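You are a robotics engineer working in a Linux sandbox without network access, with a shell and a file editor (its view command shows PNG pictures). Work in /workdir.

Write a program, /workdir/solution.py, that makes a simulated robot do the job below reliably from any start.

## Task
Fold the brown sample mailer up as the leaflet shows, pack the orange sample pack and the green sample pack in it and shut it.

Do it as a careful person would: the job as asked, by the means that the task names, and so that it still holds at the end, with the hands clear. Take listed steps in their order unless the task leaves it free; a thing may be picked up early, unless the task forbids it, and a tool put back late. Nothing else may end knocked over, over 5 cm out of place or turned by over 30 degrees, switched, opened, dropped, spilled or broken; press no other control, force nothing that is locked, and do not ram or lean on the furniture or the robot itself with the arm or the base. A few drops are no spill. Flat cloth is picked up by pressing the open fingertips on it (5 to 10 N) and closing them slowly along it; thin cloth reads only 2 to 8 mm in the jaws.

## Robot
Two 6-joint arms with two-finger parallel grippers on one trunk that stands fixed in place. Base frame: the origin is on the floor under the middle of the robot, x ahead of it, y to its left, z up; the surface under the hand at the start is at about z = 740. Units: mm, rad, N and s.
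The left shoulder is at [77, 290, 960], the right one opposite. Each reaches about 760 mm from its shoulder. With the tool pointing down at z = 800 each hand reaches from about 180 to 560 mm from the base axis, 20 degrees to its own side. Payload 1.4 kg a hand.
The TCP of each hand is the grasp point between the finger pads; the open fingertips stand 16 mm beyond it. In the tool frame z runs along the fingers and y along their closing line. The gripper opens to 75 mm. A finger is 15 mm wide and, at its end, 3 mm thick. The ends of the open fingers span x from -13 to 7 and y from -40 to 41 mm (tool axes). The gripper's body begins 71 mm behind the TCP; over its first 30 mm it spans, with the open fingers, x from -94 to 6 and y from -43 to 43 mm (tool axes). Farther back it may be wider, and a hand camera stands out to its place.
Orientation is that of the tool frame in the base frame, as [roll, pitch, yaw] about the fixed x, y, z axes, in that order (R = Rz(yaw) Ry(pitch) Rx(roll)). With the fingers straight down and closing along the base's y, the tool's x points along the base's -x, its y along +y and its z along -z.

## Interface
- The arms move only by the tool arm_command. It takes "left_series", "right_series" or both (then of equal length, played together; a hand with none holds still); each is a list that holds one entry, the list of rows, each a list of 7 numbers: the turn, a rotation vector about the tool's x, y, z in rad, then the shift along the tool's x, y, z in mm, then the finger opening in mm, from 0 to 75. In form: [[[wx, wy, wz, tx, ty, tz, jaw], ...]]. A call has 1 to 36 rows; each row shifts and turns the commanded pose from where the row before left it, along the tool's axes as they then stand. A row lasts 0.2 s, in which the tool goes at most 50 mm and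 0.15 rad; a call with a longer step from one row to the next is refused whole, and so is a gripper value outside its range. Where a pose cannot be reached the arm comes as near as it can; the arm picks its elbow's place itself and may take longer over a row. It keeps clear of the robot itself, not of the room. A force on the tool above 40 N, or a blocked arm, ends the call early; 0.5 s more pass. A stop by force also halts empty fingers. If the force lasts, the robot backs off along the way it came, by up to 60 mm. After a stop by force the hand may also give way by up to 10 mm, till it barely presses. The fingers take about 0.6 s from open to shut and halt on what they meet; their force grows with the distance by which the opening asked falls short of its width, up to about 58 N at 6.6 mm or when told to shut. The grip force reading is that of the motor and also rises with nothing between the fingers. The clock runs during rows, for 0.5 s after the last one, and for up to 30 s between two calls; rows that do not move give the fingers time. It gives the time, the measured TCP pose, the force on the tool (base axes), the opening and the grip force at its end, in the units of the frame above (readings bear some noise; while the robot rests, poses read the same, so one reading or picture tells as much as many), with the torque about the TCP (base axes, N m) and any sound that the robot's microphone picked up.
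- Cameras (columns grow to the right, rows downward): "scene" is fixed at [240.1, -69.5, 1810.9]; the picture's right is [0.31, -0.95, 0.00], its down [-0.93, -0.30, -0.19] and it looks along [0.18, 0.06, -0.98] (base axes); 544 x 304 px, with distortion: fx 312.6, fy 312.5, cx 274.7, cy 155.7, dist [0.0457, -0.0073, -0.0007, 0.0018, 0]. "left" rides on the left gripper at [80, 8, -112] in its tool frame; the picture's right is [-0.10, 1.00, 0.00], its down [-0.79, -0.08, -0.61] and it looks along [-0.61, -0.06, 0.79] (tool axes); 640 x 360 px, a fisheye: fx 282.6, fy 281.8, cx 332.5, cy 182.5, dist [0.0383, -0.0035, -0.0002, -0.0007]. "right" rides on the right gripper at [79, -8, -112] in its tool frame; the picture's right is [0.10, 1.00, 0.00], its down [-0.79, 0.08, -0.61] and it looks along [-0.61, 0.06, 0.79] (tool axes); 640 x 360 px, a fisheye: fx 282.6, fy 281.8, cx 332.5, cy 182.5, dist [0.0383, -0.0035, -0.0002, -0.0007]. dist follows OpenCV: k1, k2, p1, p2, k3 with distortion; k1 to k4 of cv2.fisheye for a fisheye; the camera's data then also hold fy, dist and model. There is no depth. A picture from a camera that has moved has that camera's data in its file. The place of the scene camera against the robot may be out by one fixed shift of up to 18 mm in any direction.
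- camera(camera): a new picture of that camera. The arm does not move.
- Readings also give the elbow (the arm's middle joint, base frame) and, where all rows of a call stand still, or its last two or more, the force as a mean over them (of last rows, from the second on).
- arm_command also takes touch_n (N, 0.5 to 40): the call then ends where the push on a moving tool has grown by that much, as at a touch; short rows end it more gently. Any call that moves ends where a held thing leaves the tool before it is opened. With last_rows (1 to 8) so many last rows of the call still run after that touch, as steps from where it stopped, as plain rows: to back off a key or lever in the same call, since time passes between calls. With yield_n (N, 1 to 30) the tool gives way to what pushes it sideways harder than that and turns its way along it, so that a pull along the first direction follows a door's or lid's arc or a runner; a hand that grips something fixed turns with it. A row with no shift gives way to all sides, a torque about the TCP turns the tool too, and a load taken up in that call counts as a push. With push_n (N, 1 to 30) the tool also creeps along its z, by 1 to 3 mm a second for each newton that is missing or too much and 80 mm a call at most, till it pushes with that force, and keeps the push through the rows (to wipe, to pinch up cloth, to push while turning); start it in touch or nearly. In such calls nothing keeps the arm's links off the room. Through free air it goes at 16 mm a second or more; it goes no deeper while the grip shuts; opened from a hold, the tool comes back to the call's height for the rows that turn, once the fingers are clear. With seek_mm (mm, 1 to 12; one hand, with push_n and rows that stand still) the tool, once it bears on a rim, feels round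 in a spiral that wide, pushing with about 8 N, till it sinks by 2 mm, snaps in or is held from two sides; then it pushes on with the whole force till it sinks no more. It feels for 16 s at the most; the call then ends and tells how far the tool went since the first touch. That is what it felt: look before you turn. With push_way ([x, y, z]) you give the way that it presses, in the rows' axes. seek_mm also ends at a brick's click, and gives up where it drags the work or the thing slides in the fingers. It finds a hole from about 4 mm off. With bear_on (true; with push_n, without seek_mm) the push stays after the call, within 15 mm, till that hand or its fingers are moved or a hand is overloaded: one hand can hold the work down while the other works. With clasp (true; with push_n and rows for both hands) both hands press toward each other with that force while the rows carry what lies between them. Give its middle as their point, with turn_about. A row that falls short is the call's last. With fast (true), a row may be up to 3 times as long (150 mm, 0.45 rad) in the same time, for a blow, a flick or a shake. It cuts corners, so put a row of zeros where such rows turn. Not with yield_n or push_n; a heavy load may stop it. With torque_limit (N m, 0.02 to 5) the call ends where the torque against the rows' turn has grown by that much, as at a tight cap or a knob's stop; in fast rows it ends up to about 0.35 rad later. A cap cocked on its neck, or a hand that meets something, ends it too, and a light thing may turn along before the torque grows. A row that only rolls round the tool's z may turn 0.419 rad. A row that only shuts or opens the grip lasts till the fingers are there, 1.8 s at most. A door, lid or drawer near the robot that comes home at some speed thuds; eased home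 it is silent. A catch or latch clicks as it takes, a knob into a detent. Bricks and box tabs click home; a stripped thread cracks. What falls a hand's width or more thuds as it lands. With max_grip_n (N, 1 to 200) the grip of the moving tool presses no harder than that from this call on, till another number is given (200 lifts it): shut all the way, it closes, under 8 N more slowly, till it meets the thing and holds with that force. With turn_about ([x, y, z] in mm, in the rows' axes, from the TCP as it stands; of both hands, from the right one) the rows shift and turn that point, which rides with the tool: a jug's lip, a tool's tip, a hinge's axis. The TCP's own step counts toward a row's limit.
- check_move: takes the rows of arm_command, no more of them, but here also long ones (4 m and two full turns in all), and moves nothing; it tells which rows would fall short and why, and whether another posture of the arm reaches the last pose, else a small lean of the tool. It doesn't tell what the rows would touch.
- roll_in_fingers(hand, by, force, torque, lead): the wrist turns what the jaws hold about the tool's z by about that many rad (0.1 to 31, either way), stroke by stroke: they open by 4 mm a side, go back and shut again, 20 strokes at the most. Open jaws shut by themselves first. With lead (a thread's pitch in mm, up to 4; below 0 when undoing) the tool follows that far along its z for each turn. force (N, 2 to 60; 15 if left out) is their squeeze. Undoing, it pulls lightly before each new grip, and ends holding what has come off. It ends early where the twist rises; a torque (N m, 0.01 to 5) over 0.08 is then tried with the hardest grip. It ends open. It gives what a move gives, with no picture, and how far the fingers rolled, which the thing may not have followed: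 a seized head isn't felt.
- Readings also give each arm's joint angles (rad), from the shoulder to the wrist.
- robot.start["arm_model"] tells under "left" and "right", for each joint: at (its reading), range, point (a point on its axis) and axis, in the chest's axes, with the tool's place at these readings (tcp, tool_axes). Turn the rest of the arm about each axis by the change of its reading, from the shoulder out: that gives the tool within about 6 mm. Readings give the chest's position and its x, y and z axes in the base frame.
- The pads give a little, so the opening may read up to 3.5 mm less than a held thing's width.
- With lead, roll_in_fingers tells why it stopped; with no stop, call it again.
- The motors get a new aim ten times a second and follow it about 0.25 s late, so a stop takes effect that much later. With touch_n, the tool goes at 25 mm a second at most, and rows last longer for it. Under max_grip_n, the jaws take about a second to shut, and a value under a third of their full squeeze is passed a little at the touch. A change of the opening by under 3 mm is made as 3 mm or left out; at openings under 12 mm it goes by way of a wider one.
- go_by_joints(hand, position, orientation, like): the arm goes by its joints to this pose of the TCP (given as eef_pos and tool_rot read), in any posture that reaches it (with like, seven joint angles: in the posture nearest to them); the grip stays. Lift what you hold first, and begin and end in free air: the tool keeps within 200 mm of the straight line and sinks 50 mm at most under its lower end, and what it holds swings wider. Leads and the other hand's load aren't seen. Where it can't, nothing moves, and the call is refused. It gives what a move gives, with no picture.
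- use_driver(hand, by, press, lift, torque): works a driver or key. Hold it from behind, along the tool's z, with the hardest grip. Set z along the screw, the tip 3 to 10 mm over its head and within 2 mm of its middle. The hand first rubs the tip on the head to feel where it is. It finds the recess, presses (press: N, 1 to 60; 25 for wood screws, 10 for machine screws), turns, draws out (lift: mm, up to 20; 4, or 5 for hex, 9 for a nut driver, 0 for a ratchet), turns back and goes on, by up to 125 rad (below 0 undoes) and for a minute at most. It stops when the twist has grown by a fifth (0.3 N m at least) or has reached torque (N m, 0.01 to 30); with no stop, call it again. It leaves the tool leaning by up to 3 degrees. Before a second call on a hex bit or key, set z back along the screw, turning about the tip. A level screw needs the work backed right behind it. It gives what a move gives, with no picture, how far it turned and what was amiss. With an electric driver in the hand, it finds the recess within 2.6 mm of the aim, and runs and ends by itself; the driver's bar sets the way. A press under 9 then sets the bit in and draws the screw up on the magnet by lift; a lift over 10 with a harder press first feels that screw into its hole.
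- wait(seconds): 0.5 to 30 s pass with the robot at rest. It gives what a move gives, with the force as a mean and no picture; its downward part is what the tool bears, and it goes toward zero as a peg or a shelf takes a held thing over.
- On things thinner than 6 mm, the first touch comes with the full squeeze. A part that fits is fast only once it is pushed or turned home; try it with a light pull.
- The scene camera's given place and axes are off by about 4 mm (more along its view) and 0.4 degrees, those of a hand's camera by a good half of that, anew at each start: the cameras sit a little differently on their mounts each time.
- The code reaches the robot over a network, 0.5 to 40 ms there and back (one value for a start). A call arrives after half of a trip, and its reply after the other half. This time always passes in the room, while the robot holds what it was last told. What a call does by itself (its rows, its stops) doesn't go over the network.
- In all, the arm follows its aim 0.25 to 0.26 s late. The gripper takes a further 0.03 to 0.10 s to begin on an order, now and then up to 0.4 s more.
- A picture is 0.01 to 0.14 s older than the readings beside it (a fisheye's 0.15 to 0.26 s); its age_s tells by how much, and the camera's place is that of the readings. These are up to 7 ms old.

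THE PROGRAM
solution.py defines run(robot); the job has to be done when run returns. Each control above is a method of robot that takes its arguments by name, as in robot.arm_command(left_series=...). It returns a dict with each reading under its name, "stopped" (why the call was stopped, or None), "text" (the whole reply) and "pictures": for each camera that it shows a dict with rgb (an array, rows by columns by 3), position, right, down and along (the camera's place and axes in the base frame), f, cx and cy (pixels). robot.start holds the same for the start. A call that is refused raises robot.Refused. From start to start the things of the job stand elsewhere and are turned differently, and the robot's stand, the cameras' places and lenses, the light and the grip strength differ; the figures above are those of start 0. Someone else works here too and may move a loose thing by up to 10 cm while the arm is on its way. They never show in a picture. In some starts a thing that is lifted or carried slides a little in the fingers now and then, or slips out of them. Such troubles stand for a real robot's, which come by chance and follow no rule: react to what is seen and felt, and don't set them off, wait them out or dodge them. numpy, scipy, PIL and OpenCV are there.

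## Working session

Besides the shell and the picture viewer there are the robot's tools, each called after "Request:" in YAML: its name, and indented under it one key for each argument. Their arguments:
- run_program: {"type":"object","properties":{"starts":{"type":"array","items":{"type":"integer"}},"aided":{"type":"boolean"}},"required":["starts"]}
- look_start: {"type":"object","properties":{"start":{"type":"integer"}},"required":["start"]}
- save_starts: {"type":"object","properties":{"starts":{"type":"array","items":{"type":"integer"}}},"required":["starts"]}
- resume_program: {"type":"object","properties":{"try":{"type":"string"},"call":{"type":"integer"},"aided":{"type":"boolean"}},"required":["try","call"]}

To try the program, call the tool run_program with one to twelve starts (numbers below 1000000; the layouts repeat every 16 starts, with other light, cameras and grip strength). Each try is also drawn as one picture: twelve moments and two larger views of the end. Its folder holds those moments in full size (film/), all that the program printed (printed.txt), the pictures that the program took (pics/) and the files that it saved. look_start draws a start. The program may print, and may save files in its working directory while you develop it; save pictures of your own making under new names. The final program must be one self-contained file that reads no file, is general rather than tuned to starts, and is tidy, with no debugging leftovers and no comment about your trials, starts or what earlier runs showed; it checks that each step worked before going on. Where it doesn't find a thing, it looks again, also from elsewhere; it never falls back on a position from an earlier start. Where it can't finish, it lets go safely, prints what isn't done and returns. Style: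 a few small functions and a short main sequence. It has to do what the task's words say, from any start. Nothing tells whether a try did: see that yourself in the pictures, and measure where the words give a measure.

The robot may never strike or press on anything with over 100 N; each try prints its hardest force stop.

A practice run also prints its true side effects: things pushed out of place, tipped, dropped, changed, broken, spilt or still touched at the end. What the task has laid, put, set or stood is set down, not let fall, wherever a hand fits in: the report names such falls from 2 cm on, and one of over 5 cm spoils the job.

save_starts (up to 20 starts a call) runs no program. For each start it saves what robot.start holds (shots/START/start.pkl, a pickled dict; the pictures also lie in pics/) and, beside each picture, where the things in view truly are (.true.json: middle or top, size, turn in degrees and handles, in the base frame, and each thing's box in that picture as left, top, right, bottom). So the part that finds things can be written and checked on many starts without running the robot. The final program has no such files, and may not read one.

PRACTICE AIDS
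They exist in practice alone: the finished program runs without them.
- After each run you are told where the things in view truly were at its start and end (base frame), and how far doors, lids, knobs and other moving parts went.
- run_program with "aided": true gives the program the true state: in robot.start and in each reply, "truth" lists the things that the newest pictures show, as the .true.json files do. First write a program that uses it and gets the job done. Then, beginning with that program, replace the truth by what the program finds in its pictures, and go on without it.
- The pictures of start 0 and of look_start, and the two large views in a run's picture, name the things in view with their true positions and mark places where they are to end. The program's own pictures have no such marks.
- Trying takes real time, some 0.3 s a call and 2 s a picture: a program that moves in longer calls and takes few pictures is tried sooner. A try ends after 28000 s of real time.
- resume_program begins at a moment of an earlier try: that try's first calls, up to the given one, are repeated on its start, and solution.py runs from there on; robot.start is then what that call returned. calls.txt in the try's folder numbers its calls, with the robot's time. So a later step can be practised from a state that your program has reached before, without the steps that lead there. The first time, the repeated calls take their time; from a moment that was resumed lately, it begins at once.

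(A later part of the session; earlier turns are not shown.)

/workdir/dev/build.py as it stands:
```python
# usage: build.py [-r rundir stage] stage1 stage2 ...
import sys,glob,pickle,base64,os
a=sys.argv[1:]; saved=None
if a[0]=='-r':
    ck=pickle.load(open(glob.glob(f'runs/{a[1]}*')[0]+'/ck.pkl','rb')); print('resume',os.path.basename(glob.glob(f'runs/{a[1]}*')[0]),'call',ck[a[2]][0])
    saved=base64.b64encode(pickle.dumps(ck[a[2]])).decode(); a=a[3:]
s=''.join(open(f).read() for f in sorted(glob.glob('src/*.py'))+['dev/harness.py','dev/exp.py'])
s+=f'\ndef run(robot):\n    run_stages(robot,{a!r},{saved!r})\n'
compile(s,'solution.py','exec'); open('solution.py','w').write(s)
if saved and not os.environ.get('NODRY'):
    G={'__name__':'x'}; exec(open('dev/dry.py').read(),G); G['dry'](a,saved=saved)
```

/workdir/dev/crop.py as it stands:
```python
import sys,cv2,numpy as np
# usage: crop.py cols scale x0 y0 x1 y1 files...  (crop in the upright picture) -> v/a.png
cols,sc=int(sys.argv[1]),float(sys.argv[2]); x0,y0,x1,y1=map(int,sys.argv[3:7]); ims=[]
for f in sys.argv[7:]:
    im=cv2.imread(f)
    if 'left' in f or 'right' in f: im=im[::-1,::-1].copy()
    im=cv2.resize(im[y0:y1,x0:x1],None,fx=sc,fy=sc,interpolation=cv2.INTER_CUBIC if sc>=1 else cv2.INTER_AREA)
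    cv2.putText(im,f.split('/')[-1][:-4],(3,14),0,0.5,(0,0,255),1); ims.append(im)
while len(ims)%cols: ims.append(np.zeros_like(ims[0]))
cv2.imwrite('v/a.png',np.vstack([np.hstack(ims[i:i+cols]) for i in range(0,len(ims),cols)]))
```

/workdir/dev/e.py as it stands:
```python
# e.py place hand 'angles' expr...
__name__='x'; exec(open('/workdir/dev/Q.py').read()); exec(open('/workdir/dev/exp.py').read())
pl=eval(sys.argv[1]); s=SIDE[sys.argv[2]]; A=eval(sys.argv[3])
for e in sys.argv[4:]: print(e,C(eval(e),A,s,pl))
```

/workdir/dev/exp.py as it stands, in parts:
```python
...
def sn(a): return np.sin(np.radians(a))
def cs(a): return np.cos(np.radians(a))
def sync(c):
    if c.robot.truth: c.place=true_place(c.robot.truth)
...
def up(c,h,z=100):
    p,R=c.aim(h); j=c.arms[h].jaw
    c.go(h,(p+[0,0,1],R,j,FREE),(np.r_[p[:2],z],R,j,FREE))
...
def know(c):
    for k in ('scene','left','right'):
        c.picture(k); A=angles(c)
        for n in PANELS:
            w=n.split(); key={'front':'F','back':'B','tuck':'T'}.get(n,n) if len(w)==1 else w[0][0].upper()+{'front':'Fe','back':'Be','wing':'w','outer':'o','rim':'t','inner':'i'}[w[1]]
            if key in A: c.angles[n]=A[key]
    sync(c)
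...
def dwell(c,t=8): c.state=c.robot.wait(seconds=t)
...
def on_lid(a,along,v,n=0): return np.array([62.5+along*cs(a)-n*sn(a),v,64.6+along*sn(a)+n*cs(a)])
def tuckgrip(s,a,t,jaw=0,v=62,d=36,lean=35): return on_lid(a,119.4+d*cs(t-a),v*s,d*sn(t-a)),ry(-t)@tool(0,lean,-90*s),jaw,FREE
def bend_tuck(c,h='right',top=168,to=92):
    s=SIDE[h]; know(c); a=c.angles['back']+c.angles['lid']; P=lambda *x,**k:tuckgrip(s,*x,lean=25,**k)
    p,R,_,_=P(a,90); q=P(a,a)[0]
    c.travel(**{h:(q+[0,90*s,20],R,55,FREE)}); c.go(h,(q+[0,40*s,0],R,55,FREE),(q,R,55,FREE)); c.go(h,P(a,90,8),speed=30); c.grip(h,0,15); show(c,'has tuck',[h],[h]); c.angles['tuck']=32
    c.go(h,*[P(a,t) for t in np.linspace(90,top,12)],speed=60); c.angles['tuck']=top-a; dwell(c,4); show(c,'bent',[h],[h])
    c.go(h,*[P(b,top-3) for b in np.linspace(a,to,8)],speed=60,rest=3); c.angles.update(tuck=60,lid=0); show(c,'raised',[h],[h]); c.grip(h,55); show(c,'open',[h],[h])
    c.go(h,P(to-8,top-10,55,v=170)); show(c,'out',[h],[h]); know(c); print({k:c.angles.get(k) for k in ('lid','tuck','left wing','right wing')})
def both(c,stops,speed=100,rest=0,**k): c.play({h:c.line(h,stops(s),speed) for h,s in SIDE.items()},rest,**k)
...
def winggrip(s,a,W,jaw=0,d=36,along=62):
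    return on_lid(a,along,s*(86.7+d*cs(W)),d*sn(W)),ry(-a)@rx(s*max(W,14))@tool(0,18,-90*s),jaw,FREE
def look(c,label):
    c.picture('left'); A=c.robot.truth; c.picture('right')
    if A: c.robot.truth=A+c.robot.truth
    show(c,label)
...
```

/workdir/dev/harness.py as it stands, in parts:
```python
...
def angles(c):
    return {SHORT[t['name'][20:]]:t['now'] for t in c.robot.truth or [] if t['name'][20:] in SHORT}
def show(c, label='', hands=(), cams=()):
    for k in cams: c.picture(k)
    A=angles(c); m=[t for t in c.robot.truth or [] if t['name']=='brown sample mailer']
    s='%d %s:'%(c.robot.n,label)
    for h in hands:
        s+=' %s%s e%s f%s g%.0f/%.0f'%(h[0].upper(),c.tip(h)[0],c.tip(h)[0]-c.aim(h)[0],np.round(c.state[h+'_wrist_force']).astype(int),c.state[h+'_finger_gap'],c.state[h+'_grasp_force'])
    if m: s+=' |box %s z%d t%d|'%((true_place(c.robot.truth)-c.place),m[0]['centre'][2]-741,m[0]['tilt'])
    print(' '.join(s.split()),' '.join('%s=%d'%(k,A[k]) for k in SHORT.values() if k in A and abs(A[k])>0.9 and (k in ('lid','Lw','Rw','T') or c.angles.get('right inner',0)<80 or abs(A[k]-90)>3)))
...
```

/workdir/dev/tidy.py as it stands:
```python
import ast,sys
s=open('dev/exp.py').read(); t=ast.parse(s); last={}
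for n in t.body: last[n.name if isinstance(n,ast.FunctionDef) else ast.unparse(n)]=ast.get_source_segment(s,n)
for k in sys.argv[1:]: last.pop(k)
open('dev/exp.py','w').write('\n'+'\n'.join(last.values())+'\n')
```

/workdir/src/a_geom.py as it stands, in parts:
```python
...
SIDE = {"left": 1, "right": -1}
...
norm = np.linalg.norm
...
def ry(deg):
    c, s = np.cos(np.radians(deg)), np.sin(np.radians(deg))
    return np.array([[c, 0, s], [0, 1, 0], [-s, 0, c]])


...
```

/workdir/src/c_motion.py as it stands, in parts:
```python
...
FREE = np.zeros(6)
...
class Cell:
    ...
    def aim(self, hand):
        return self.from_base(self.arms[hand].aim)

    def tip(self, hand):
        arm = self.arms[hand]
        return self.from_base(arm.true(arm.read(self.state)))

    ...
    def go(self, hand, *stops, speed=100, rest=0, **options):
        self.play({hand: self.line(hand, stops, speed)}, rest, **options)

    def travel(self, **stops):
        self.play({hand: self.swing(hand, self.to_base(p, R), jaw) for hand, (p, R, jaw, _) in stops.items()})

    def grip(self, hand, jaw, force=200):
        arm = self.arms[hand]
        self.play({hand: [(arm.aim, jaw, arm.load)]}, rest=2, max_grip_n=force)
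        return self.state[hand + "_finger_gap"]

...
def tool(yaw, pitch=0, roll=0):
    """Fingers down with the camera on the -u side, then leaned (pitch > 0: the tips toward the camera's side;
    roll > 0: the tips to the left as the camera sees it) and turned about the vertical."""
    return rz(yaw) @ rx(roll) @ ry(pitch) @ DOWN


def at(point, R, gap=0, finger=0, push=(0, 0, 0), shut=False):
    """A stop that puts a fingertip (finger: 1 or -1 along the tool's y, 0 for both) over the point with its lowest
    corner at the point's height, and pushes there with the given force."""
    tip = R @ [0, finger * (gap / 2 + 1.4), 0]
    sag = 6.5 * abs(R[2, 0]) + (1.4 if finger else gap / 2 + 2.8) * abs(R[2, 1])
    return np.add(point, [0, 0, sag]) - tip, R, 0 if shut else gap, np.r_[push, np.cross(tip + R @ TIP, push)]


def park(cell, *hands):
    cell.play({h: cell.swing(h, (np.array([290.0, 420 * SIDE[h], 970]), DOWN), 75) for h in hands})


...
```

Request:
resume_program:
  try: "083_start15"
  call: 363
  aided: true

```text
start 15: the program ran to its end; ended at 616 s after 62 calls; force stops 0; side effects: none; picture: runs/087_start15/film.png
truly, at the start (base frame, mm): brown sample mailer middle [391.0, 93.0, 741.0], turned -108.0 degrees; orange sample pack middle [458.0, 483.0, 749.0], turned 11.0 degrees; brown sample mailer inside top [394.0, 92.0, 743.0], turned -108.0 degrees; green sample pack middle [363.0, -279.0, 749.0], turned 155.0 degrees; brown sample mailer right inner wall middle [331.0, -96.0, 741.0], turned to 0.0 degrees (shut 90.0, open 0.0); brown sample mailer right wall top middle [341.0, -64.0, 741.0], turned to 0.0 degrees (shut 90.0, open 0.0); brown sample mailer right outer wall middle [352.0, -31.0, 741.0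], turned to 0.0 degrees (shut 90.0, open 0.0); brown sample mailer left front ear middle [340.0, 238.0, 741.0], turned to -0.0 degrees (shut 90.0, open 0.0); brown sample mailer right front ear middle [266.0, 4.0, 741.0], turned to -0.0 degrees (shut 90.0, open 0.0); brown sample mailer right back ear middle [441.0, -51.0, 741.0], turned to 0.0 degrees (shut 90.0, open 0.0); brown sample mailer left outer wall middle [430.0, 217.0, 741.0], turned to 0.0 degrees (shut 90.0, open 0.0); brown sample mailer front wall middle [302.0, 121.0, 741.0], turned to 0.0 degrees (shut 90.0, open 0.0); brown sample mailer left wall top middle [440.0, 251.0, 741.0], turned to 0.0 degrees (shut 90.0, open 0.0); brown sample mailer left inner wall middle [451.0, 283.0, 741.0], turned to 0.0 degrees (shut 90.0, open 0.0); brown sample mailer right lid wing middle [534.0, -68.0, 741.0], turned to 0.0 degrees (shut 90.0, open 0.0); brown sample mailer left back ear middle [515.0, 183.0, 741.0], turned to 0.0 degrees (shut 90.0, open 0.0)
truly, at the end (base frame, mm): brown sample mailer middle [353.0, 8.0, 741.0], turned -90.0 degrees; orange sample pack middle [346.0, 56.0, 752.0], turned 5.0 degrees; brown sample mailer inside top [357.0, 8.0, 743.0], turned -90.0 degrees; green sample pack middle [350.0, -25.0, 752.0], turned 180.0 degrees; brown sample mailer left lid wing middle [383.0, 101.0, 862.0], turned to 75.7 degrees (shut 90.0, open 0.0); brown sample mailer right lid wing middle [383.0, -85.0, 862.0], turned to 75.2 degrees (shut 90.0, open 0.0); brown sample mailer right wall top middle [353.0, -87.0, 805.0], turned to 88.1 degrees (shut 90.0, open 0.0); brown sample mailer left wall top middle [353.0, 103.0, 805.0], turned to 87.0 degrees (shut 90.0, open 0.0); brown sample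 mailer right outer wall middle [353.0, -90.0, 773.0], turned to 89.6 degrees (shut 90.0, open 0.0); brown sample mailer left outer wall middle [353.0, 107.0, 773.0], turned to 89.6 degrees (shut 90.0, open 0.0); brown sample mailer right inner wall middle [353.0, -83.0, 774.0], turned to 91.3 degrees (shut 90.0, open 0.0); brown sample mailer left inner wall middle [353.0, 100.0, 774.0], turned to 92.3 degrees (shut 90.0, open 0.0); brown sample mailer lid middle [406.0, 8.0, 864.0], turned to 6.1 degrees (shut 90.0, open 0.0); brown sample mailer back wall middle [414.0, 8.0, 773.0], turned to 91.2 degrees (shut 90.0, open 0.0); brown sample mailer tuck flap middle [374.0, 8.0, 937.0], turned to 53.4 degrees (shut 90.0, open 0.0); brown sample mailer front wall middle [291.0, 9.0, 773.0], turned to 89.5 degrees (shut 90.0, open 0.0)
truly, parts that move: brown sample mailer right inner wall turns from 90 (shut) to 0 (open) degrees: 0 at the start, 0 to 91.3 on the way, 91.3 at the end; brown sample mailer right wall top turns from 90 (shut) to 0 (open) degrees: 0 at the start, 0 to 88.2 on the way, 88.1 at the end; brown sample mailer right outer wall turns from 90 (shut) to 0 (open) degrees: 0 at the start, 0 to 89.6 on the way, 89.6 at the end; brown sample mailer left front ear turns from 90 (shut) to 0 (open) degrees: -0 at the start, -0 to 89.5 on the way, 89.5 at the end; brown sample mailer right front ear turns from 90 (shut) to 0 (open) degrees: -0 at the start, -0 to 89.5 on the way, 89.5 at the end; brown sample mailer right back ear turns from 90 (shut) to 0 (open) degrees: 0 at the start, 0 to 89.5 on the way, 89.5 at the end; brown sample mailer left outer wall turns from 90 (shut) to 0 (open) degrees: 0 at the start, 0 to 89.6 on the way, 89.6 at the end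; brown sample mailer front wall turns from 90 (shut) to 0 (open) degrees: 0 at the start, 0 to 89.5 on the way, 89.5 at the end
== bend_wings call 363 t 543.7
371 has wings: L[ 63.3 121.2 126. ] e[-4.1 -0.4 -1.1] f[4 0 0] g3/16 R[ 65.5 -120.7 124.3] e[-1.9 0.9 -2.7] f[5 0 1] g3/12 |box [-3. 0. 1.] z1 t1| lid=-14 Lw=12 Rw=13
375 bent: |box [ 3.2 -0. 0.2] z2 t1| lid=-14 Lw=130 Rw=15 T=44
380 off: |box [-0.5 2. -0.6] z2 t1| lid=-14 Lw=75 Rw=12 T=52
384 backs: |box [-0.5 -2.5 0.6] z1 t0| lid=-13 Lw=112 Rw=14 T=52
388 bent: |box [ 0.5 2. -1.1] z1 t0| lid=-15 Lw=116 Rw=129 T=47
394 off: |box [-0.5 -5.5 0.6] z0 t0| lid=-14 Lw=75 Rw=75 T=52
396 after bend_wings: |box [-1.5 -3.1 0.5] z0 t0| lid=-14 Lw=75 Rw=78 T=52
== wings call 396 t 596.1
399 88: |box [-1.5 -2.5 0.6] z0 t0| lid=-14 Lw=89 Rw=91 T=52
402 80: |box [-1.2 -2.6 0.8] z0 t0| lid=-20 Lw=100 Rw=102 T=52
405 75: |box [-2.5 -2.5 0.6] z0 t0| lid=-16 Lw=110 Rw=111 T=53
408 94: |box [-13.2 -0.4 0.3] z1 t1| lid=-7 Lw=114 Rw=112 T=53
411 110: |box [-29.5 0.5 -0.6] z1 t1| lid=-2 Lw=114 Rw=114 T=53
414 126: |box [-34.1 1. -0.9] z1 t0| lid=11 Lw=114 Rw=114 T=53
417 142: |box [-34.5 1.4 -0.1] z1 t1| lid=32 Lw=113 Rw=113 T=53
421 off: |box [-38.2 2.5 1.9] z0 t0| lid=6 Lw=75 Rw=75 T=53
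424 later: |box [-38.2 2.5 1.9] z0 t0| lid=6 Lw=75 Rw=75 T=53
425 after wings: |box [-38.2 2.5 1.9] z0 t0| lid=6 Lw=75 Rw=75 T=53
```

```bash
cd /workdir && cat >> dev/exp.py <<'E'

def bend_wings(c,top=90):
    know(c); a=c.angles['back']+c.angles['lid']; H=list(SIDE)
    c.travel(**{h:winggrip(s,a,0,50,d=90) for h,s in SIDE.items()}); both(c,lambda s:[winggrip(s,a,0,50)]); both(c,lambda s:[winggrip(s,a,0,12)],rest=1); both(c,lambda s:[winggrip(s,a,14,0)],rest=2,max_grip_n=15); show(c,'has wings',H,['left'])
    both(c,lambda s:[winggrip(s,a,W) for W in np.linspace(14,top,12)],60); c.angles.update({'left wing':top,'right wing':top}); dwell(c,5); look(c,'bent')
    both(c,lambda s:[winggrip(s,a,W) for W in np.linspace(top,top*0.6,5)],80); c.angles.update({'left wing':top*0.6,'right wing':top*0.6})
    both(c,lambda s:[winggrip(s,a,top*0.6,30)],rest=2); both(c,lambda s:[winggrip(s,a,top*0.6,30,d=80)]); look(c,'off')
def corner(a,T=108,wide=0,lift=0,v=-5):
    d=np.interp(a,[120,150,165,180],[38,30,18,0]); A=on_lid(a,119.4+d*cs(T)+1.5*sn(T),v,d*sn(T)-1.5*cs(T)); B=on_lid(a,np.interp(a,[76,120,150],[102,84,78]),v,-1.5)
    R=ry(np.degrees(np.arctan2(A[2]-B[2],B[0]-A[0])))@tool(90,-35)
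    return (A+B)/2+[0,0,3.5+lift],R,norm(A-B)+wide,FREE
def shut(c):
    know(c); a=c.angles['back']+c.angles['lid']; h='right'; L=ry(15)@tool(-90,-35)
    c.travel(right=at([40,-180,215],tool(90,-35),70),left=at([70,190,120],L))
    c.go(h,corner(a,108,28,50)); c.go(h,corner(a,108,28,15),corner(a),speed=40); c.angles['tuck']=108; look(c,'on')
    for b in (90,100,110,120,130,140,150,157,165,172,180):
        if b==140: c.go('left',at([110,40,60],L),at([100,15,35],L)); c.go('left',at([66.5,15,35],L),speed=40); look(c,'block')
        T=np.interp(b,[155,180],[108,90]); c.angles.update({'lid':b-90,'tuck':T,'left wing':88,'right wing':88}); c.go(h,corner((a+b)/2,T),corner(b,T),speed=40); a=b; look(c,b)
    show(c,'down',[h]); up(c,h); c.go('left',at([100,100,120],L)); park(c,'left','right'); dwell(c,10); know(c); show(c,'end')
E
python3 dev/tidy.py wings wingpush; python3 dev/build.py -r 084 "bend_wings(c,90)" shut
```

```text
resume 084_start15 call 380
on {roomr: 0, rfin:lid: -1, rfin:tuck: -3}
90 {roomr: 0, rfin:tuck: 1}
100 {rfin:lid: 2, rfin:tuck: 1}
110 {rfin:tuck: 0}
120 {rfin:tuck: 0}
130 {rfin:tuck: -1}
block {lfin:back: 1}
140 {rfin:tuck: 0}
150 {rfin:lid: 2, rfin:tuck: -2}
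157 {rfin:lid: 1, rfin:tuck: -3}
165 {rfin:lid: -2, rfin:tuck: -2}
172 {rfin:lid: -3, rfin:tuck: -3}
180 {rfin:tuck: 2}
time 39
```

```bash
cd /workdir && sed -i 's/B\[0\]-A\[0\])))@tool(90,-35)/B[0]-A[0]))-max(0,100-a)\/3)@tool(90,-42)/' dev/exp.py; python3 dev/e.py 395,5,-2 right "{}" "corner(76,108,28,50)" "corner(76)" "corner(90)" "corner(120)" "corner(150)" "corner(180)"; python3 dev/build.py -r 084 "bend_wings(c,90)" shut | grep -E 'room|arm|body|resume'
```

```text
corner(76,108,28,50) [ 25  63  14  94  46 -53] r-6 b272 t250 {}
corner(76) [ 25  54  43  74  46 -53] r13 b280 t200 {}
corner(90) [ 26  44  62  63  47 -51] r25 b252 t196 {}
corner(120) [ 32  25  98  32  55 -47] r52 b195 t171 {}
corner(150) [ 38  17 123   3  66 -46] r51 b142 t130 {}
corner(180) [ 36  24 120   5  60 -44] r54 b139 t97 {}
resume 084_start15 call 380
on {roomr: 0, rfin:lid: 0, rfin:tuck: -3}
```

Request:
resume_program:
  try: "084_start15"
  call: 380
  aided: true

```text
start 15: the program ran to its end; ended at 575 s after 4 calls; force stops 0; side effects: none; picture: runs/088_start15/film.png
truly, at the start (base frame, mm): brown sample mailer middle [391.0, 93.0, 741.0], turned -108.0 degrees; orange sample pack middle [458.0, 483.0, 749.0], turned 11.0 degrees; brown sample mailer inside top [394.0, 92.0, 743.0], turned -108.0 degrees; green sample pack middle [363.0, -279.0, 749.0], turned 155.0 degrees; brown sample mailer right inner wall middle [331.0, -96.0, 741.0], turned to 0.0 degrees (shut 90.0, open 0.0); brown sample mailer right wall top middle [341.0, -64.0, 741.0], turned to 0.0 degrees (shut 90.0, open 0.0); brown sample mailer right outer wall middle [352.0, -31.0, 741.0], turned to 0.0 degrees (shut 90.0, open 0.0); brown sample mailer left front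 ear middle [340.0, 238.0, 741.0], turned to -0.0 degrees (shut 90.0, open 0.0); brown sample mailer right front ear middle [266.0, 4.0, 741.0], turned to -0.0 degrees (shut 90.0, open 0.0); brown sample mailer right back ear middle [441.0, -51.0, 741.0], turned to 0.0 degrees (shut 90.0, open 0.0); brown sample mailer left outer wall middle [430.0, 217.0, 741.0], turned to 0.0 degrees (shut 90.0, open 0.0); brown sample mailer front wall middle [302.0, 121.0, 741.0], turned to 0.0 degrees (shut 90.0, open 0.0); brown sample mailer left wall top middle [440.0, 251.0, 741.0], turned to 0.0 degrees (shut 90.0, open 0.0); brown sample mailer left inner wall middle [451.0, 283.0, 741.0], turned to 0.0 degrees (shut 90.0, open 0.0); brown sample mailer right lid wing middle [534.0, -68.0, 741.0], turned to 0.0 degrees (shut 90.0, open 0.0); brown sample mailer left back ear middle [515.0, 183.0, 741.0], turned to 0.0 degrees (shut 90.0, open 0.0)
truly, at the end (base frame, mm): brown sample mailer middle [396.0, 6.0, 741.0], turned -92.0 degrees; orange sample pack middle [395.0, 53.0, 752.0], turned 3.0 degrees; brown sample mailer inside top [400.0, 6.0, 743.0], turned -92.0 degrees; green sample pack middle [395.0, -28.0, 752.0], turned 178.0 degrees; brown sample mailer left lid wing middle [458.0, 105.0, 868.0], turned to 50.2 degrees (shut 90.0, open 0.0); brown sample mailer right lid wing middle [450.0, -98.0, 868.0], turned to 51.1 degrees (shut 90.0, open 0.0); brown sample mailer left wall top middle [400.0, 101.0, 805.0], turned to 87.1 degrees (shut 90.0, open 0.0); brown sample mailer left outer wall middle [400.0, 104.0, 773.0], turned to 89.6 degrees (shut 90.0, open 0.0); brown sample mailer left inner wall middle [399.0, 97.0, 774.0], turned to 92.3 degrees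 (shut 90.0, open 0.0); brown sample mailer right wall top middle [392.0, -89.0, 805.0], turned to 88.1 degrees (shut 90.0, open 0.0); brown sample mailer tuck flap middle [464.0, 3.0, 938.0], turned to 66.4 degrees (shut 90.0, open 0.0); brown sample mailer lid middle [472.0, 3.0, 863.0], turned to -14.7 degrees (shut 90.0, open 0.0); brown sample mailer right outer wall middle [392.0, -93.0, 773.0], turned to 89.6 degrees (shut 90.0, open 0.0); brown sample mailer right inner wall middle [392.0, -86.0, 774.0], turned to 91.2 degrees (shut 90.0, open 0.0); brown sample mailer back wall middle [457.0, 3.0, 773.0], turned to 90.4 degrees (shut 90.0, open 0.0); brown sample mailer front wall middle [334.0, 8.0, 773.0], turned to 89.4 degrees (shut 90.0, open 0.0)
truly, parts that move: brown sample mailer right inner wall turns from 90 (shut) to 0 (open) degrees: 0 at the start, 0 to 91.2 on the way, 91.2 at the end; brown sample mailer right wall top turns from 90 (shut) to 0 (open) degrees: 0 at the start, 0 to 88.2 on the way, 88.1 at the end; brown sample mailer right outer wall turns from 90 (shut) to 0 (open) degrees: 0 at the start, 0 to 89.6 on the way, 89.6 at the end; brown sample mailer left front ear turns from 90 (shut) to 0 (open) degrees: -0 at the start, -0 to 89.5 on the way, 89.5 at the end; brown sample mailer right front ear turns from 90 (shut) to 0 (open) degrees: -0 at the start, -0 to -0 on the way, -0 at the end; brown sample mailer right back ear turns from 90 (shut) to 0 (open) degrees: 0 at the start, 0 to 0 on the way, 0 at the end; brown sample mailer left outer wall turns from 90 (shut) to 0 (open) degrees: 0 at the start, 0 to 89.6 on the way, 89.6 at the end; brown sample mailer front wall turns from 90 (shut) to 0 (open) degrees: 0 at the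 start, 0 to 89.4 on the way, 89.4 at the end
== shut call 380 t 572.1
LIMIT right [ 24.  63.  14.  95.  47. -51.] -7.2 [ 72.  -5. 225.]
Traceback (most recent call last):
  File "solution.py", line 566, in run_stages
  File "<string>", line 1, in <module>
  File "solution.py", line 752, in shut
  File "solution.py", line 421, in go
  File "solution.py", line 401, in play
<run_path>.Failed: the right hand does not reach there
```

```bash
cd /workdir && sed -i 's/-max(0,100-a)\/3)@tool(90,-42)/-max(0,100-a)\/3-lift\/4)@tool(90,-42)/; s/c.go(h,corner(a,108,28,50))/c.go(h,corner(a,108,28,45))/' dev/exp.py; python3 dev/build.py -r 084 "bend_wings(c,90)" shut | grep -E 'room|arm|body|resume'
```

```text
resume 084_start15 call 380
```

Request:
resume_program:
  try: "084_start15"
  call: 380
  aided: true

```text
start 15: the program ran to its end; ended at 618 s after 54 calls; force stops 0; side effects: none; picture: runs/089_start15/film.png
truly, at the start (base frame, mm): brown sample mailer middle [391.0, 93.0, 741.0], turned -108.0 degrees; orange sample pack middle [458.0, 483.0, 749.0], turned 11.0 degrees; brown sample mailer inside top [394.0, 92.0, 743.0], turned -108.0 degrees; green sample pack middle [363.0, -279.0, 749.0], turned 155.0 degrees; brown sample mailer right inner wall middle [331.0, -96.0, 741.0], turned to 0.0 degrees (shut 90.0, open 0.0); brown sample mailer right wall top middle [341.0, -64.0, 741.0], turned to 0.0 degrees (shut 90.0, open 0.0); brown sample mailer right outer wall middle [352.0, -31.0, 741.0], turned to 0.0 degrees (shut 90.0, open 0.0); brown sample mailer left front ear middle [340.0, 238.0, 741.0], turned to -0.0 degrees (shut 90.0, open 0.0); brown sample mailer right front ear middle [266.0, 4.0, 741.0], turned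 to -0.0 degrees (shut 90.0, open 0.0); brown sample mailer right back ear middle [441.0, -51.0, 741.0], turned to 0.0 degrees (shut 90.0, open 0.0); brown sample mailer left outer wall middle [430.0, 217.0, 741.0], turned to 0.0 degrees (shut 90.0, open 0.0); brown sample mailer front wall middle [302.0, 121.0, 741.0], turned to 0.0 degrees (shut 90.0, open 0.0); brown sample mailer left wall top middle [440.0, 251.0, 741.0], turned to 0.0 degrees (shut 90.0, open 0.0); brown sample mailer left inner wall middle [451.0, 283.0, 741.0], turned to 0.0 degrees (shut 90.0, open 0.0); brown sample mailer right lid wing middle [534.0, -68.0, 741.0], turned to 0.0 degrees (shut 90.0, open 0.0); brown sample mailer left back ear middle [515.0, 183.0, 741.0], turned to 0.0 degrees (shut 90.0, open 0.0)
truly, at the end (base frame, mm): brown sample mailer middle [345.0, -133.0, 741.0], turned -113.0 degrees; orange sample pack middle [362.0, -68.0, 752.0], turned -22.0 degrees; brown sample mailer inside top [348.0, -134.0, 743.0], turned -113.0 degrees; green sample pack middle [328.0, -155.0, 752.0], turned 155.0 degrees; brown sample mailer right lid wing middle [371.0, -258.0, 866.0], turned to 40.3 degrees (shut 90.0, open 0.0); brown sample mailer right wall top middle [308.0, -221.0, 805.0], turned to 88.0 degrees (shut 90.0, open 0.0); brown sample mailer right outer wall middle [306.0, -224.0, 773.0], turned to 89.6 degrees (shut 90.0, open 0.0); brown sample mailer right inner wall middle [309.0, -217.0, 774.0], turned to 91.3 degrees (shut 90.0, open 0.0); brown sample mailer tuck flap middle [431.0, -169.0, 936.0], turned to 60.6 degrees (shut 90.0, open 0.0); brown sample mailer lid middle [424.0, -166.0, 859.0], turned to -23.3 degrees (shut 90.0, open 0.0); brown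 sample mailer back wall middle [402.0, -157.0, 773.0], turned to 89.5 degrees (shut 90.0, open 0.0); brown sample mailer front wall middle [288.0, -109.0, 773.0], turned to 89.6 degrees (shut 90.0, open 0.0); brown sample mailer left lid wing middle [449.0, -66.0, 867.0], turned to 49.7 degrees (shut 90.0, open 0.0); brown sample mailer left wall top middle [381.0, -45.0, 805.0], turned to 87.0 degrees (shut 90.0, open 0.0); brown sample mailer left inner wall middle [380.0, -49.0, 774.0], turned to 92.4 degrees (shut 90.0, open 0.0); brown sample mailer left back ear middle [413.0, -58.0, 772.0], turned to 89.5 degrees (shut 90.0, open 0.0)
truly, parts that move: brown sample mailer right inner wall turns from 90 (shut) to 0 (open) degrees: 0 at the start, 0 to 91.3 on the way, 91.3 at the end; brown sample mailer right wall top turns from 90 (shut) to 0 (open) degrees: 0 at the start, 0 to 88.1 on the way, 88 at the end; brown sample mailer right outer wall turns from 90 (shut) to 0 (open) degrees: 0 at the start, 0 to 89.6 on the way, 89.6 at the end; brown sample mailer left front ear turns from 90 (shut) to 0 (open) degrees: -0 at the start, -0 to -0 on the way, -0 at the end; brown sample mailer right front ear turns from 90 (shut) to 0 (open) degrees: -0 at the start, -0 to -0 on the way, -0 at the end; brown sample mailer right back ear turns from 90 (shut) to 0 (open) degrees: 0 at the start, 0 to 89.6 on the way, 89.5 at the end; brown sample mailer left outer wall turns from 90 (shut) to 0 (open) degrees: 0 at the start, 0 to 89.6 on the way, 89.6 at the end; brown sample mailer front wall turns from 90 (shut) to 0 (open) degrees: 0 at the start, 0 to 89.6 on the way, 89.6 at the end
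== shut call 380 t 572.1
388 on: |box [ 0. -0. -0.] z0 t0| lid=-18 Lw=50 Rw=51 T=66
391 90: |box [-14.2 -0.5 1.4] z1 t0| lid=-16 Lw=50 Rw=51 T=66
394 100: |box [-21.9 4.7 1.8] z0 t0| lid=-15 Lw=50 Rw=51 T=68
397 110: |box [-24.2 6.9 2. ] z0 t0| lid=-11 Lw=50 Rw=51 T=72
400 120: |box [-28.2 11.6 2.1] z1 t0| lid=-10 Lw=50 Rw=51 T=79
403 130: |box [-31.9 16.6 1.2] z1 t0| lid=-8 Lw=50 Rw=51 T=86
407 block: |box [-32.1 16.6 1.1] z0 t0| lid=-9 Lw=50 Rw=51 T=87
410 140: |box [-35.1 21.6 -0.7] z0 t0| lid=-7 Lw=50 Rw=51 T=95
413 150: |box [-36.1 24.5 -1.4] z1 t0| lid=-4 Lw=50 Rw=51 T=101
416 157: |box [-36.9 28.9 -2.9] z1 t0| lid=-7 Lw=50 Rw=51 T=107
419 165: |box [-36.9 30.9 -2.9] z0 t0| lid=-8 Lw=50 Rw=51 T=109
422 172: |box [-39.2 36.5 -3.7] z0 t0| lid=-14 Lw=50 Rw=51 T=113
425 180: |box [-113. 41.4 -1.6] z0 t0| lid=-47 Lw=50 Rw=50 T=122
425 down: R[ 6.9 30.9 108.7] e[43.9 35.9 39.9] f[ 4 0 16] g53/16 |box [-113. 41.4 -1.6] z0 t0| lid=-47 Lw=50 Rw=50 T=122
433 end: |box [0. 0. 0.] z0 t0| lid=-23 Lw=49 Rw=40 T=60
434 after shut: |box [0. 0. 0.] z0 t0| lid=-23 Lw=49 Rw=40 T=60
```

```bash
cd /workdir && ls runs/089_start15/pics | grep png | tr '\n' ' '; python3 - <<'E'
import pickle,numpy as np
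L=pickle.load(open('runs/089_start15/log.pkl','rb'))
for l in L: print(l['n'],np.round(np.array(l['state']['right_eef_pos'])-l['told']['right'][0]),l['state']['right_wrist_force'],l['state']['right_finger_gap'],l['state']['right_grasp_force'])
E
f=(runs/089_start15/pics/*right.png); python3 dev/crop.py 3 0.7 60 0 580 360 ${f[1]} ${f[2]} ${f[3]} ${f[5]} ${f[8]} ${f[11]}
```

```text
449_scene.png 450_left.png 451_right.png 455_left.png 456_right.png 458_left.png 459_right.png 461_left.png 462_right.png 464_left.png 465_right.png 467_left.png 468_right.png 470_left.png 471_right.png 474_left.png 475_right.png 477_left.png 478_right.png 480_left.png 481_right.png 483_left.png 484_right.png 486_left.png 487_right.png 489_left.png 490_right.png 492_left.png 493_right.png 500_scene.png 501_left.png 502_right.png 384 [0. 1. 0.] [-4.9, -0.1, -1.4] 69.4 0.0
385 [-0. -3. -0.] [-6.1, -2.4, -2.9] 66.6 0.1
386 [ 1. -1. -1.] [-7.7, -1.2, -0.6] 52.5 4.3
389 [3. 2. 2.] [7.1, -1.0, 5.2] 52.2 14.9
392 [10.  7.  6.] [5.5, -0.7, 7.7] 52.2 14.6
395 [15.  9. 11.] [4.2, -3.0, 11.3] 52.5 15.6
398 [22. 13. 18.] [2.7, -3.8, 12.4] 52.5 16.4
401 [28. 17. 23.] [3.5, -3.1, 13.5] 53.1 17.0
404 [28. 17. 23.] [1.7, -2.2, 11.9] 53.1 15.1
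405 [28. 17. 23.] [1.1, -2.5, 11.6] 53.1 15.7
408 [32. 21. 29.] [2.8, -4.0, 15.1] 53.8 17.6
411 [35. 23. 38.] [2.2, -4.2, 16.2] 54.1 19.2
414 [44. 26. 45.] [1.7, -5.7, 17.5] 54.1 18.6
417 [51. 26. 48.] [2.2, -6.2, 19.9] 54.1 18.1
420 [61. 31. 52.] [0.9, -6.8, 21.6] 54.1 18.6
423 [46. 33. 39.] [3.5, 0.0, 16.1] 53.4 15.8
426 [10. 13.  8.] [1.3, -1.2, 7.5] 44.2 11.1
427 [11. 16. 13.] [3.7, 3.3, 6.7] 42.9 6.7
428 [11. 16. 13.] [2.0, 3.7, 7.1] 42.9 6.6
429 [ 5. -3. -0.] [0.3, -0.6, -1.7] 74.9 0.0
```

View /workdir/v/a.png

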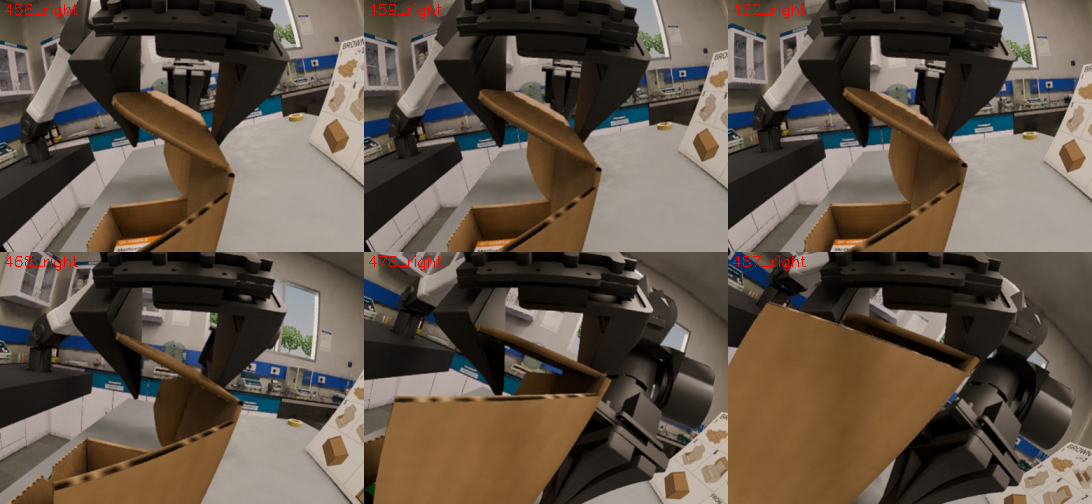

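```bash
cd /workdir && cat >> dev/exp.py <<'E'

def clamp(c,h):
    s=SIDE[h]; R=tool(0,-50); sync(c); c.travel(**{h:at([-20,200*s,110],R,40)}); c.go(h,at([-30,95*s,90],R,40),at([-18,95*s,30],R,40),rest=1); c.grip(h,0,25); c.go(h,at([-18,95*s,30],R,push=(0,0,-5))); show(c,'clamped',[h],['scene']); sync(c)
def unclamp(c,h):
    s=SIDE[h]; p,R=c.aim(h); c.go(h,(p,R,0,FREE)); c.grip(h,36); c.go(h,at([-35,95*s,85],R,36),at([-40,220*s,110],R,36)); show(c,'released',[h],['scene'])
def corner(a,T=108,wide=0,lift=0,v=-5):
    d=np.interp(a,[95,120,150,165,180],[34,38,30,18,0]); A=on_lid(a,119.4+d*cs(T)+1.5*sn(T),v,d*sn(T)-1.5*cs(T)); B=on_lid(a,np.interp(a,[90,120,150],[99,84,78]),v,-1.5)
    R=ry(np.degrees(np.arctan2(A[2]-B[2],B[0]-A[0]))-lift/5)@tool(90,-35); gap=norm(A-B)+wide
    return A-R[:,1]*gap/2+[0,0,3.5+lift],R,gap,FREE
def shut(c):
    know(c); a=c.angles['back']+c.angles['lid']; h='right'; L=ry(15)@tool(-90,-35)
    c.travel(right=at([20,-180,215],tool(90,-35),60),left=at([70,190,120],L))
    c.go(h,corner(a,108,22,55)); c.go(h,corner(a,108,22),speed=40); c.angles['tuck']=108; look(c,'on'); c.go(h,corner(a),speed=40); look(c,'on')
    for b in (100,110,120,130,140,150,157,165,172,180):
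        if b==140: c.go('left',at([110,40,60],L),at([100,15,35],L)); c.go('left',at([66.5,15,35],L),speed=40); look(c,'block')
        T=np.interp(b,[155,180],[108,90]); c.angles.update({'lid':b-90,'tuck':T,'left wing':88,'right wing':88}); c.go(h,corner((a+b)/2,T),corner(b,T),speed=40); a=b; show(c,b,[h],[h])
        if norm(c.tip(h)[0]-c.aim(h)[0])>25: return
    up(c,h); c.go('left',at([100,100,120],L)); park(c,'left','right'); dwell(c,10); know(c); show(c,'end')
E
python3 dev/tidy.py; sed -i "s/top=168,to=92)/top=168,to=108)/; s/speed=60,rest=3); c.angles.update(tuck=60/speed=60,rest=12); c.angles.update(tuck=60/; s/P(to-8,top-10,55,v=170)/P(to-12,top-10,55,v=170)/" dev/exp.py;  python3 dev/build.py -r 080 know "clamp(c,'left')" "carry(c,'left',(390,5,-2))" bend_tuck "unclamp(c,'left')" bend_wings shut | grep -E 'room|arm|body|resume'
```

```text
resume 080_start15 call 329
raised {roomr: 4, rfin:tuck: -3}
open {roomr: 4}
on {roomr: 0, rfin:tuck: -2, rfin:right wing: 1}
on {roomr: 2, rfin:lid: -1, rfin:tuck: 2}
```

```bash
cd /workdir && sed -i "s/-lift\/5)@tool(90,-35); gap/-lift\/4-max(0,110-a)\/3)@tool(90,-40); gap/" dev/exp.py;  python3 dev/build.py -r 080 know "clamp(c,'left')" "carry(c,'left',(390,5,-2))" bend_tuck "unclamp(c,'left')" bend_wings shut | grep -E 'room|arm|body|resume'
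```

```text
resume 080_start15 call 329
raised {roomr: 4, rfin:tuck: -3}
open {roomr: 4}
```

Request:
resume_program:
  try: "080_start15"
  call: 329
  aided: true

```text
start 15: the program ran to its end; ended at 589 s after 75 calls; force stops 0; side effects: sample mailer lid is still touched; sample mailer flap is still touched; picture: runs/090_start15/film.png
truly, at the start (base frame, mm): brown sample mailer middle [391.0, 93.0, 741.0], turned -108.0 degrees; orange sample pack middle [458.0, 483.0, 749.0], turned 11.0 degrees; brown sample mailer inside top [394.0, 92.0, 743.0], turned -108.0 degrees; green sample pack middle [363.0, -279.0, 749.0], turned 155.0 degrees; brown sample mailer right inner wall middle [331.0, -96.0, 741.0], turned to 0.0 degrees (shut 90.0, open 0.0); brown sample mailer right wall top middle [341.0, -64.0, 741.0], turned to 0.0 degrees (shut 90.0, open 0.0); brown sample mailer right outer wall middle [352.0, -31.0, 741.0], turned to 0.0 degrees (shut 90.0, open 0.0); brown sample mailer left front ear middle [340.0, 238.0, 741.0], turned to -0.0 degrees (shut 90.0, open 0.0); brown sample mailer right front ear middle [266.0, 4.0, 741.0], turned to -0.0 degrees (shut 90.0, open 0.0); brown sample mailer right back ear middle [441.0, -51.0, 741.0], turned to 0.0 degrees (shut 90.0, open 0.0); brown sample mailer left outer wall middle [430.0, 217.0, 741.0], turned to 0.0 degrees (shut 90.0, open 0.0); brown sample mailer front wall middle [302.0, 121.0, 741.0], turned to 0.0 degrees (shut 90.0, open 0.0); brown sample mailer left wall top middle [440.0, 251.0, 741.0], turned to 0.0 degrees (shut 90.0, open 0.0); brown sample mailer left inner wall middle [451.0, 283.0, 741.0], turned to 0.0 degrees (shut 90.0, open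 0.0); brown sample mailer right lid wing middle [534.0, -68.0, 741.0], turned to 0.0 degrees (shut 90.0, open 0.0); brown sample mailer left back ear middle [515.0, 183.0, 741.0], turned to 0.0 degrees (shut 90.0, open 0.0)
truly, at the end (base frame, mm): brown sample mailer middle [404.0, -4.0, 742.0], turned -92.0 degrees; orange sample pack middle [400.0, 50.0, 753.0], turned 4.0 degrees; green sample pack middle [399.0, -35.0, 753.0], turned 177.0 degrees; brown sample mailer tuck flap middle [392.0, -3.0, 930.0], turned to 25.4 degrees (shut 90.0, open 0.0); brown sample mailer lid middle [439.0, -5.0, 859.0], turned to 25.0 degrees (shut 90.0, open 0.0); brown sample mailer left lid wing middle [427.0, 99.0, 852.0], turned to 47.1 degrees (shut 90.0, open 0.0); brown sample mailer right lid wing middle [423.0, -110.0, 853.0], turned to 37.3 degrees (shut 90.0, open 0.0); brown sample mailer right wall top middle [401.0, -99.0, 804.0], turned to 91.8 degrees (shut 90.0, open 0.0); brown sample mailer left wall top middle [407.0, 91.0, 804.0], turned to 95.0 degrees (shut 90.0, open 0.0); brown sample mailer front wall middle [342.0, -2.0, 773.0], turned to 89.5 degrees (shut 90.0, open 0.0); brown sample mailer back wall middle [465.0, -6.0, 773.0], turned to 90.5 degrees (shut 90.0, open 0.0); brown sample mailer right inner wall middle [401.0, -96.0, 773.0], turned to 88.6 degrees (shut 90.0, open 0.0); brown sample mailer left inner wall middle [407.0, 88.0, 773.0], turned to 85.3 degrees (shut 90.0, open 0.0); brown sample mailer right outer wall middle [401.0, -102.0, 773.0], turned to 89.6 degrees (shut 90.0, open 0.0); brown sample mailer right front ear middle [367.0, -98.0, 772.0], turned to 89.5 degrees (shut 90.0, open 0.0); brown sample mailer left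 outer wall middle [407.0, 95.0, 773.0], turned to 89.6 degrees (shut 90.0, open 0.0)
truly, parts that move: brown sample mailer right inner wall turns from 90 (shut) to 0 (open) degrees: 0 at the start, 0 to 91.3 on the way, 88.6 at the end; brown sample mailer right wall top turns from 90 (shut) to 0 (open) degrees: 0 at the start, 0 to 91.8 on the way, 91.8 at the end; brown sample mailer right outer wall turns from 90 (shut) to 0 (open) degrees: 0 at the start, 0 to 89.6 on the way, 89.6 at the end; brown sample mailer left front ear turns from 90 (shut) to 0 (open) degrees: -0 at the start, -0 to 89.5 on the way, 89.5 at the end; brown sample mailer right front ear turns from 90 (shut) to 0 (open) degrees: -0 at the start, -0 to 89.5 on the way, 89.5 at the end; brown sample mailer right back ear turns from 90 (shut) to 0 (open) degrees: 0 at the start, 0 to 89.5 on the way, 89.5 at the end; brown sample mailer left outer wall turns from 90 (shut) to 0 (open) degrees: 0 at the start, 0 to 89.6 on the way, 89.6 at the end; brown sample mailer front wall turns from 90 (shut) to 0 (open) degrees: 0 at the start, 0 to 89.5 on the way, 89.5 at the end
== clamp(c,'left') call 329 t 497.8
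334 clamped: L[-19.2 96.4 33.7] e[-1.2 1.4 -1.3] f[ 1 -1 7] g9/34 |box [-0.5 2.5 -0.8] z1 t0| lid=-41 Lw=1
335 after clamp(c,'left'): |box [0. 0. 0.] z1 t0| lid=-41 Lw=1
== carry(c,'left',(390,5,-2)) call 335 t 507.1
337 carried: L[-18.1 91.4 35.4] e[ 0.3 -1. 0.4] f[-1 2 2] g9/34 |box [ 1.5 -1. 0. ] z1 t0| Lw=1
338 after carry(c,'left',(390,5,-2)): |box [ 2.5 -1. 0. ] z1 t0| Lw=1
== bend_tuck call 338 t 509.9
348 has tuck: R[138.5 -60.2 192.6] e[-3.1 1.8 2.6] f[0 2 1] g3/9 |box [0.2 0.6 0.3] z1 t0| lid=-38 Lw=1 T=34
351 bent: R[102.2 -60.2 161.9] e[-4.2 1.8 0.4] f[1 0 3] g3/18 |box [ 0.1 -0. 0. ] z1 t0| lid=-37 Lw=1 T=114
353 raised: R[-12.2 -62.6 181.6] e[-3.1 -0.6 -5.9] f[2 1 0] g3/18 |box [-1.9 -2.4 -0.5] z1 t0| lid=17 Lw=1 T=55
355 open: R[-11. -62.6 186.8] e[-1.8 -0.6 -0.7] f[ 0 -1 3] g55/0 |box [-1.9 -2.4 -0.5] z1 t0| lid=3 Lw=1 T=55
357 out: R[ 18.7 -172.4 201.8] e[ 2. -2.4 5. ] f[ 1 1 -3] g55/0 |box [-1.9 -2.4 -0.5] z1 t0| lid=3 Lw=1 T=55
{'lid': 3.7, 'tuck': 55.4, 'left wing': 1.3, 'right wing': 0.0}
361 after bend_tuck: |box [0. 0. 0.] z1 t0| lid=3 Lw=1 T=55
== unclamp(c,'left') call 361 t 541.5
365 released: L[-37.1 221.6 113.5] e[ 2.9 1.6 -1.5] f[ 3 -2 0] g36/0 |box [0.4 0.4 0.5] z0 t0| Lt=86 lid=3 Lw=1 T=55
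366 after unclamp(c,'left'): |box [0.4 0.4 0.5] z0 t0| Lt=86 lid=3 Lw=1 T=55
== bend_wings call 366 t 547.2
374 has wings: L[ 46.2 121.4 124. ] e[-2.9 -0.2 -1.8] f[1 1 0] g3/14 R[ 46.4 -121.5 124.2] e[-2.7 0.1 -1.6] f[ 3 -1 0] g3/23 |box [-1. 0. 0.] z1 t0| Lt=86 lid=3 Lw=13 Rw=14 T=55
378 bent: |box [5. 1. 0.2] z2 t2| Lt=86 lid=2 Lw=88 Rw=89 T=55
383 off: |box [2.5 0.5 0.6] z0 t0| Lt=86 lid=1 Lw=50 Rw=50 T=55
384 after bend_wings: |box [2.5 0.5 0.6] z0 t0| Lt=86 lid=1 Lw=50 Rw=50 T=55
== shut call 384 t 571.9
392 on: |box [ 14.9 -14.8 2. ] z0 t0| Lt=86 lid=-13 Lw=50 Rw=40 T=55
395 on: |box [ 13.1 -12.6 2.4] z1 t0| Lt=86 lid=-5 Lw=50 Rw=40 T=48
397 100: R[ 34.2 7. 185.5] e[ 4.9 12. 18.6] f[-2 -5 16] g36/0 |box [13.1 -7.2 1.3] z1 t0| Lt=86 lid=9 Lw=50 Rw=40 T=20
399 110: R[ 17.3 3.5 162.5] e[4.5 8.5 6.9] f[-4 -1 1] g42/1 |box [11.8 -7. 0.9] z0 t0| lid=20 Lw=49 Rw=40 T=4
401 120: R[ 9.7 2.2 153.1] e[10.6 7.2 10.1] f[3 0 9] g46/3 |box [10. -7.8 1.1] z0 t0| lid=22 Lw=48 Rw=39 T=16
403 130: R[ 6.3 4.6 146.6] e[17.9 9.6 15.5] f[ 1 -1 14] g46/6 |box [10.9 -6.5 -0.5] z1 t0| Lt=95 Li=85 lid=25 Lw=47 Rw=37 T=25
404 after shut: |box [10.9 -6.5 -0.5] z1 t0| Lt=95 Li=85 lid=25 Lw=47 Rw=37 T=25
```

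```bash
cd /workdir && f=(runs/090_start15/pics/*right.png); n=${#f[@]}; g=(runs/090_start15/pics/*left.png); m=${#g[@]}; python3 dev/crop.py 3 0.7 60 0 580 360 ${f[n-7]} ${f[n-6]} ${f[n-5]} ${f[n-3]} ${f[n-1]} ${g[m-2]}
```

```text
(no output)
```

View /workdir/v/a.png

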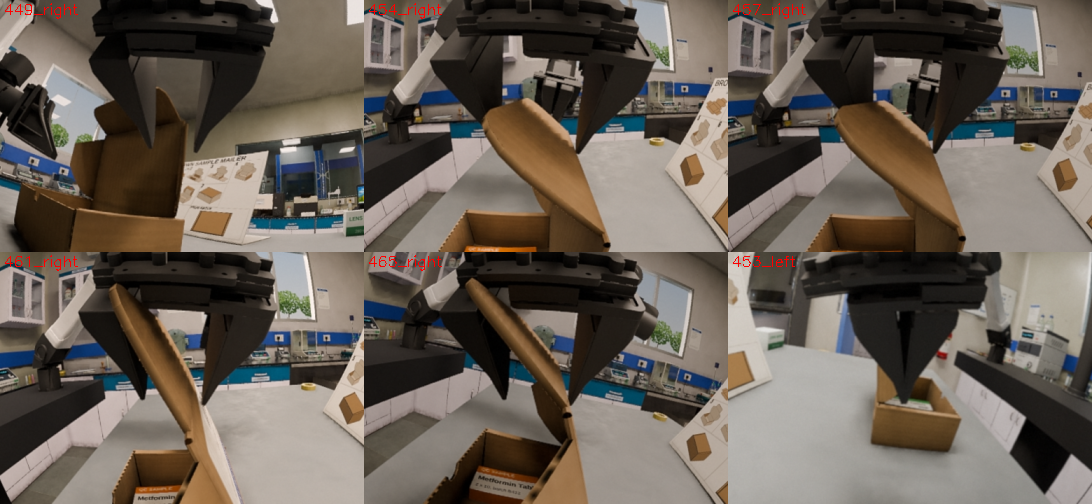

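```bash
cd /workdir && cat >> dev/exp.py <<'E'

def corner(a,T=108,wide=0,v=-5):
    d=np.interp(a,[95,120,150,165,180],[32,36,30,18,0]); A,A0=(on_lid(a,119.4+d*cs(t)+1.5*sn(t),v,d*sn(t)-1.5*cs(t)) for t in (T,T if a>120 else 108)); B=on_lid(a,np.interp(a,[90,120,150],[99,84,78]),v,-1.5)
    R=ry(np.degrees(np.arctan2(A0[2]-B[2],B[0]-A0[0]))-wide/3-max(0,110-a)/3)@tool(90,-40); gap=norm(A0-B)+wide
    return A-R[:,1]*gap/2+[0,0,3.5],R,gap,FREE
def shut(c):
    know(c); a=c.angles['back']+c.angles['lid']; h='right'; L=ry(15)@tool(-90,-35)
    both(c,lambda s:[winggrip(s,a,30,30,d=120)])
    c.travel(right=at([20,-180,215],tool(90,-35),60),left=at([70,190,120],L)); look(c,'ready')
    c.go(h,(corner(a,45,22)[0]+[8,-100,22],*corner(a,45,22)[1:]),(corner(a,45,22)[0]+[8,0,22],*corner(a,45,22)[1:])); c.go(h,*[corner(a,T,22) for T in (45,65,85,108)],speed=40); c.angles['tuck']=108; look(c,'on'); c.go(h,corner(a),speed=40); look(c,'on')
    for b in (100,110,120,130,140,150,157,165,172,180):
        if b==140: c.go('left',at([110,40,60],L),at([100,15,35],L)); c.go('left',at([66.5,15,35],L),speed=40); look(c,'block')
        T=np.interp(b,[155,180],[108,90]); c.angles.update({'lid':b-90,'tuck':T,'left wing':88,'right wing':88}); c.go(h,corner((a+b)/2,T),corner(b,T),speed=40); a=b; show(c,b,[h],[h])
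        if norm(c.tip(h)[0]-c.aim(h)[0])>25: return
    up(c,h); c.go('left',at([100,100,120],L)); park(c,'left','right'); dwell(c,10); know(c); show(c,'end')
E
python3 dev/tidy.py; python3 dev/build.py -r 090 bend_wings shut | grep -E 'room|arm|body|resume|ready|^on'
```

```text
resume 090_start15 call 384
on {rfin:tuck: -2}
on {rfin:lid: 2, rfin:tuck: 2}
```

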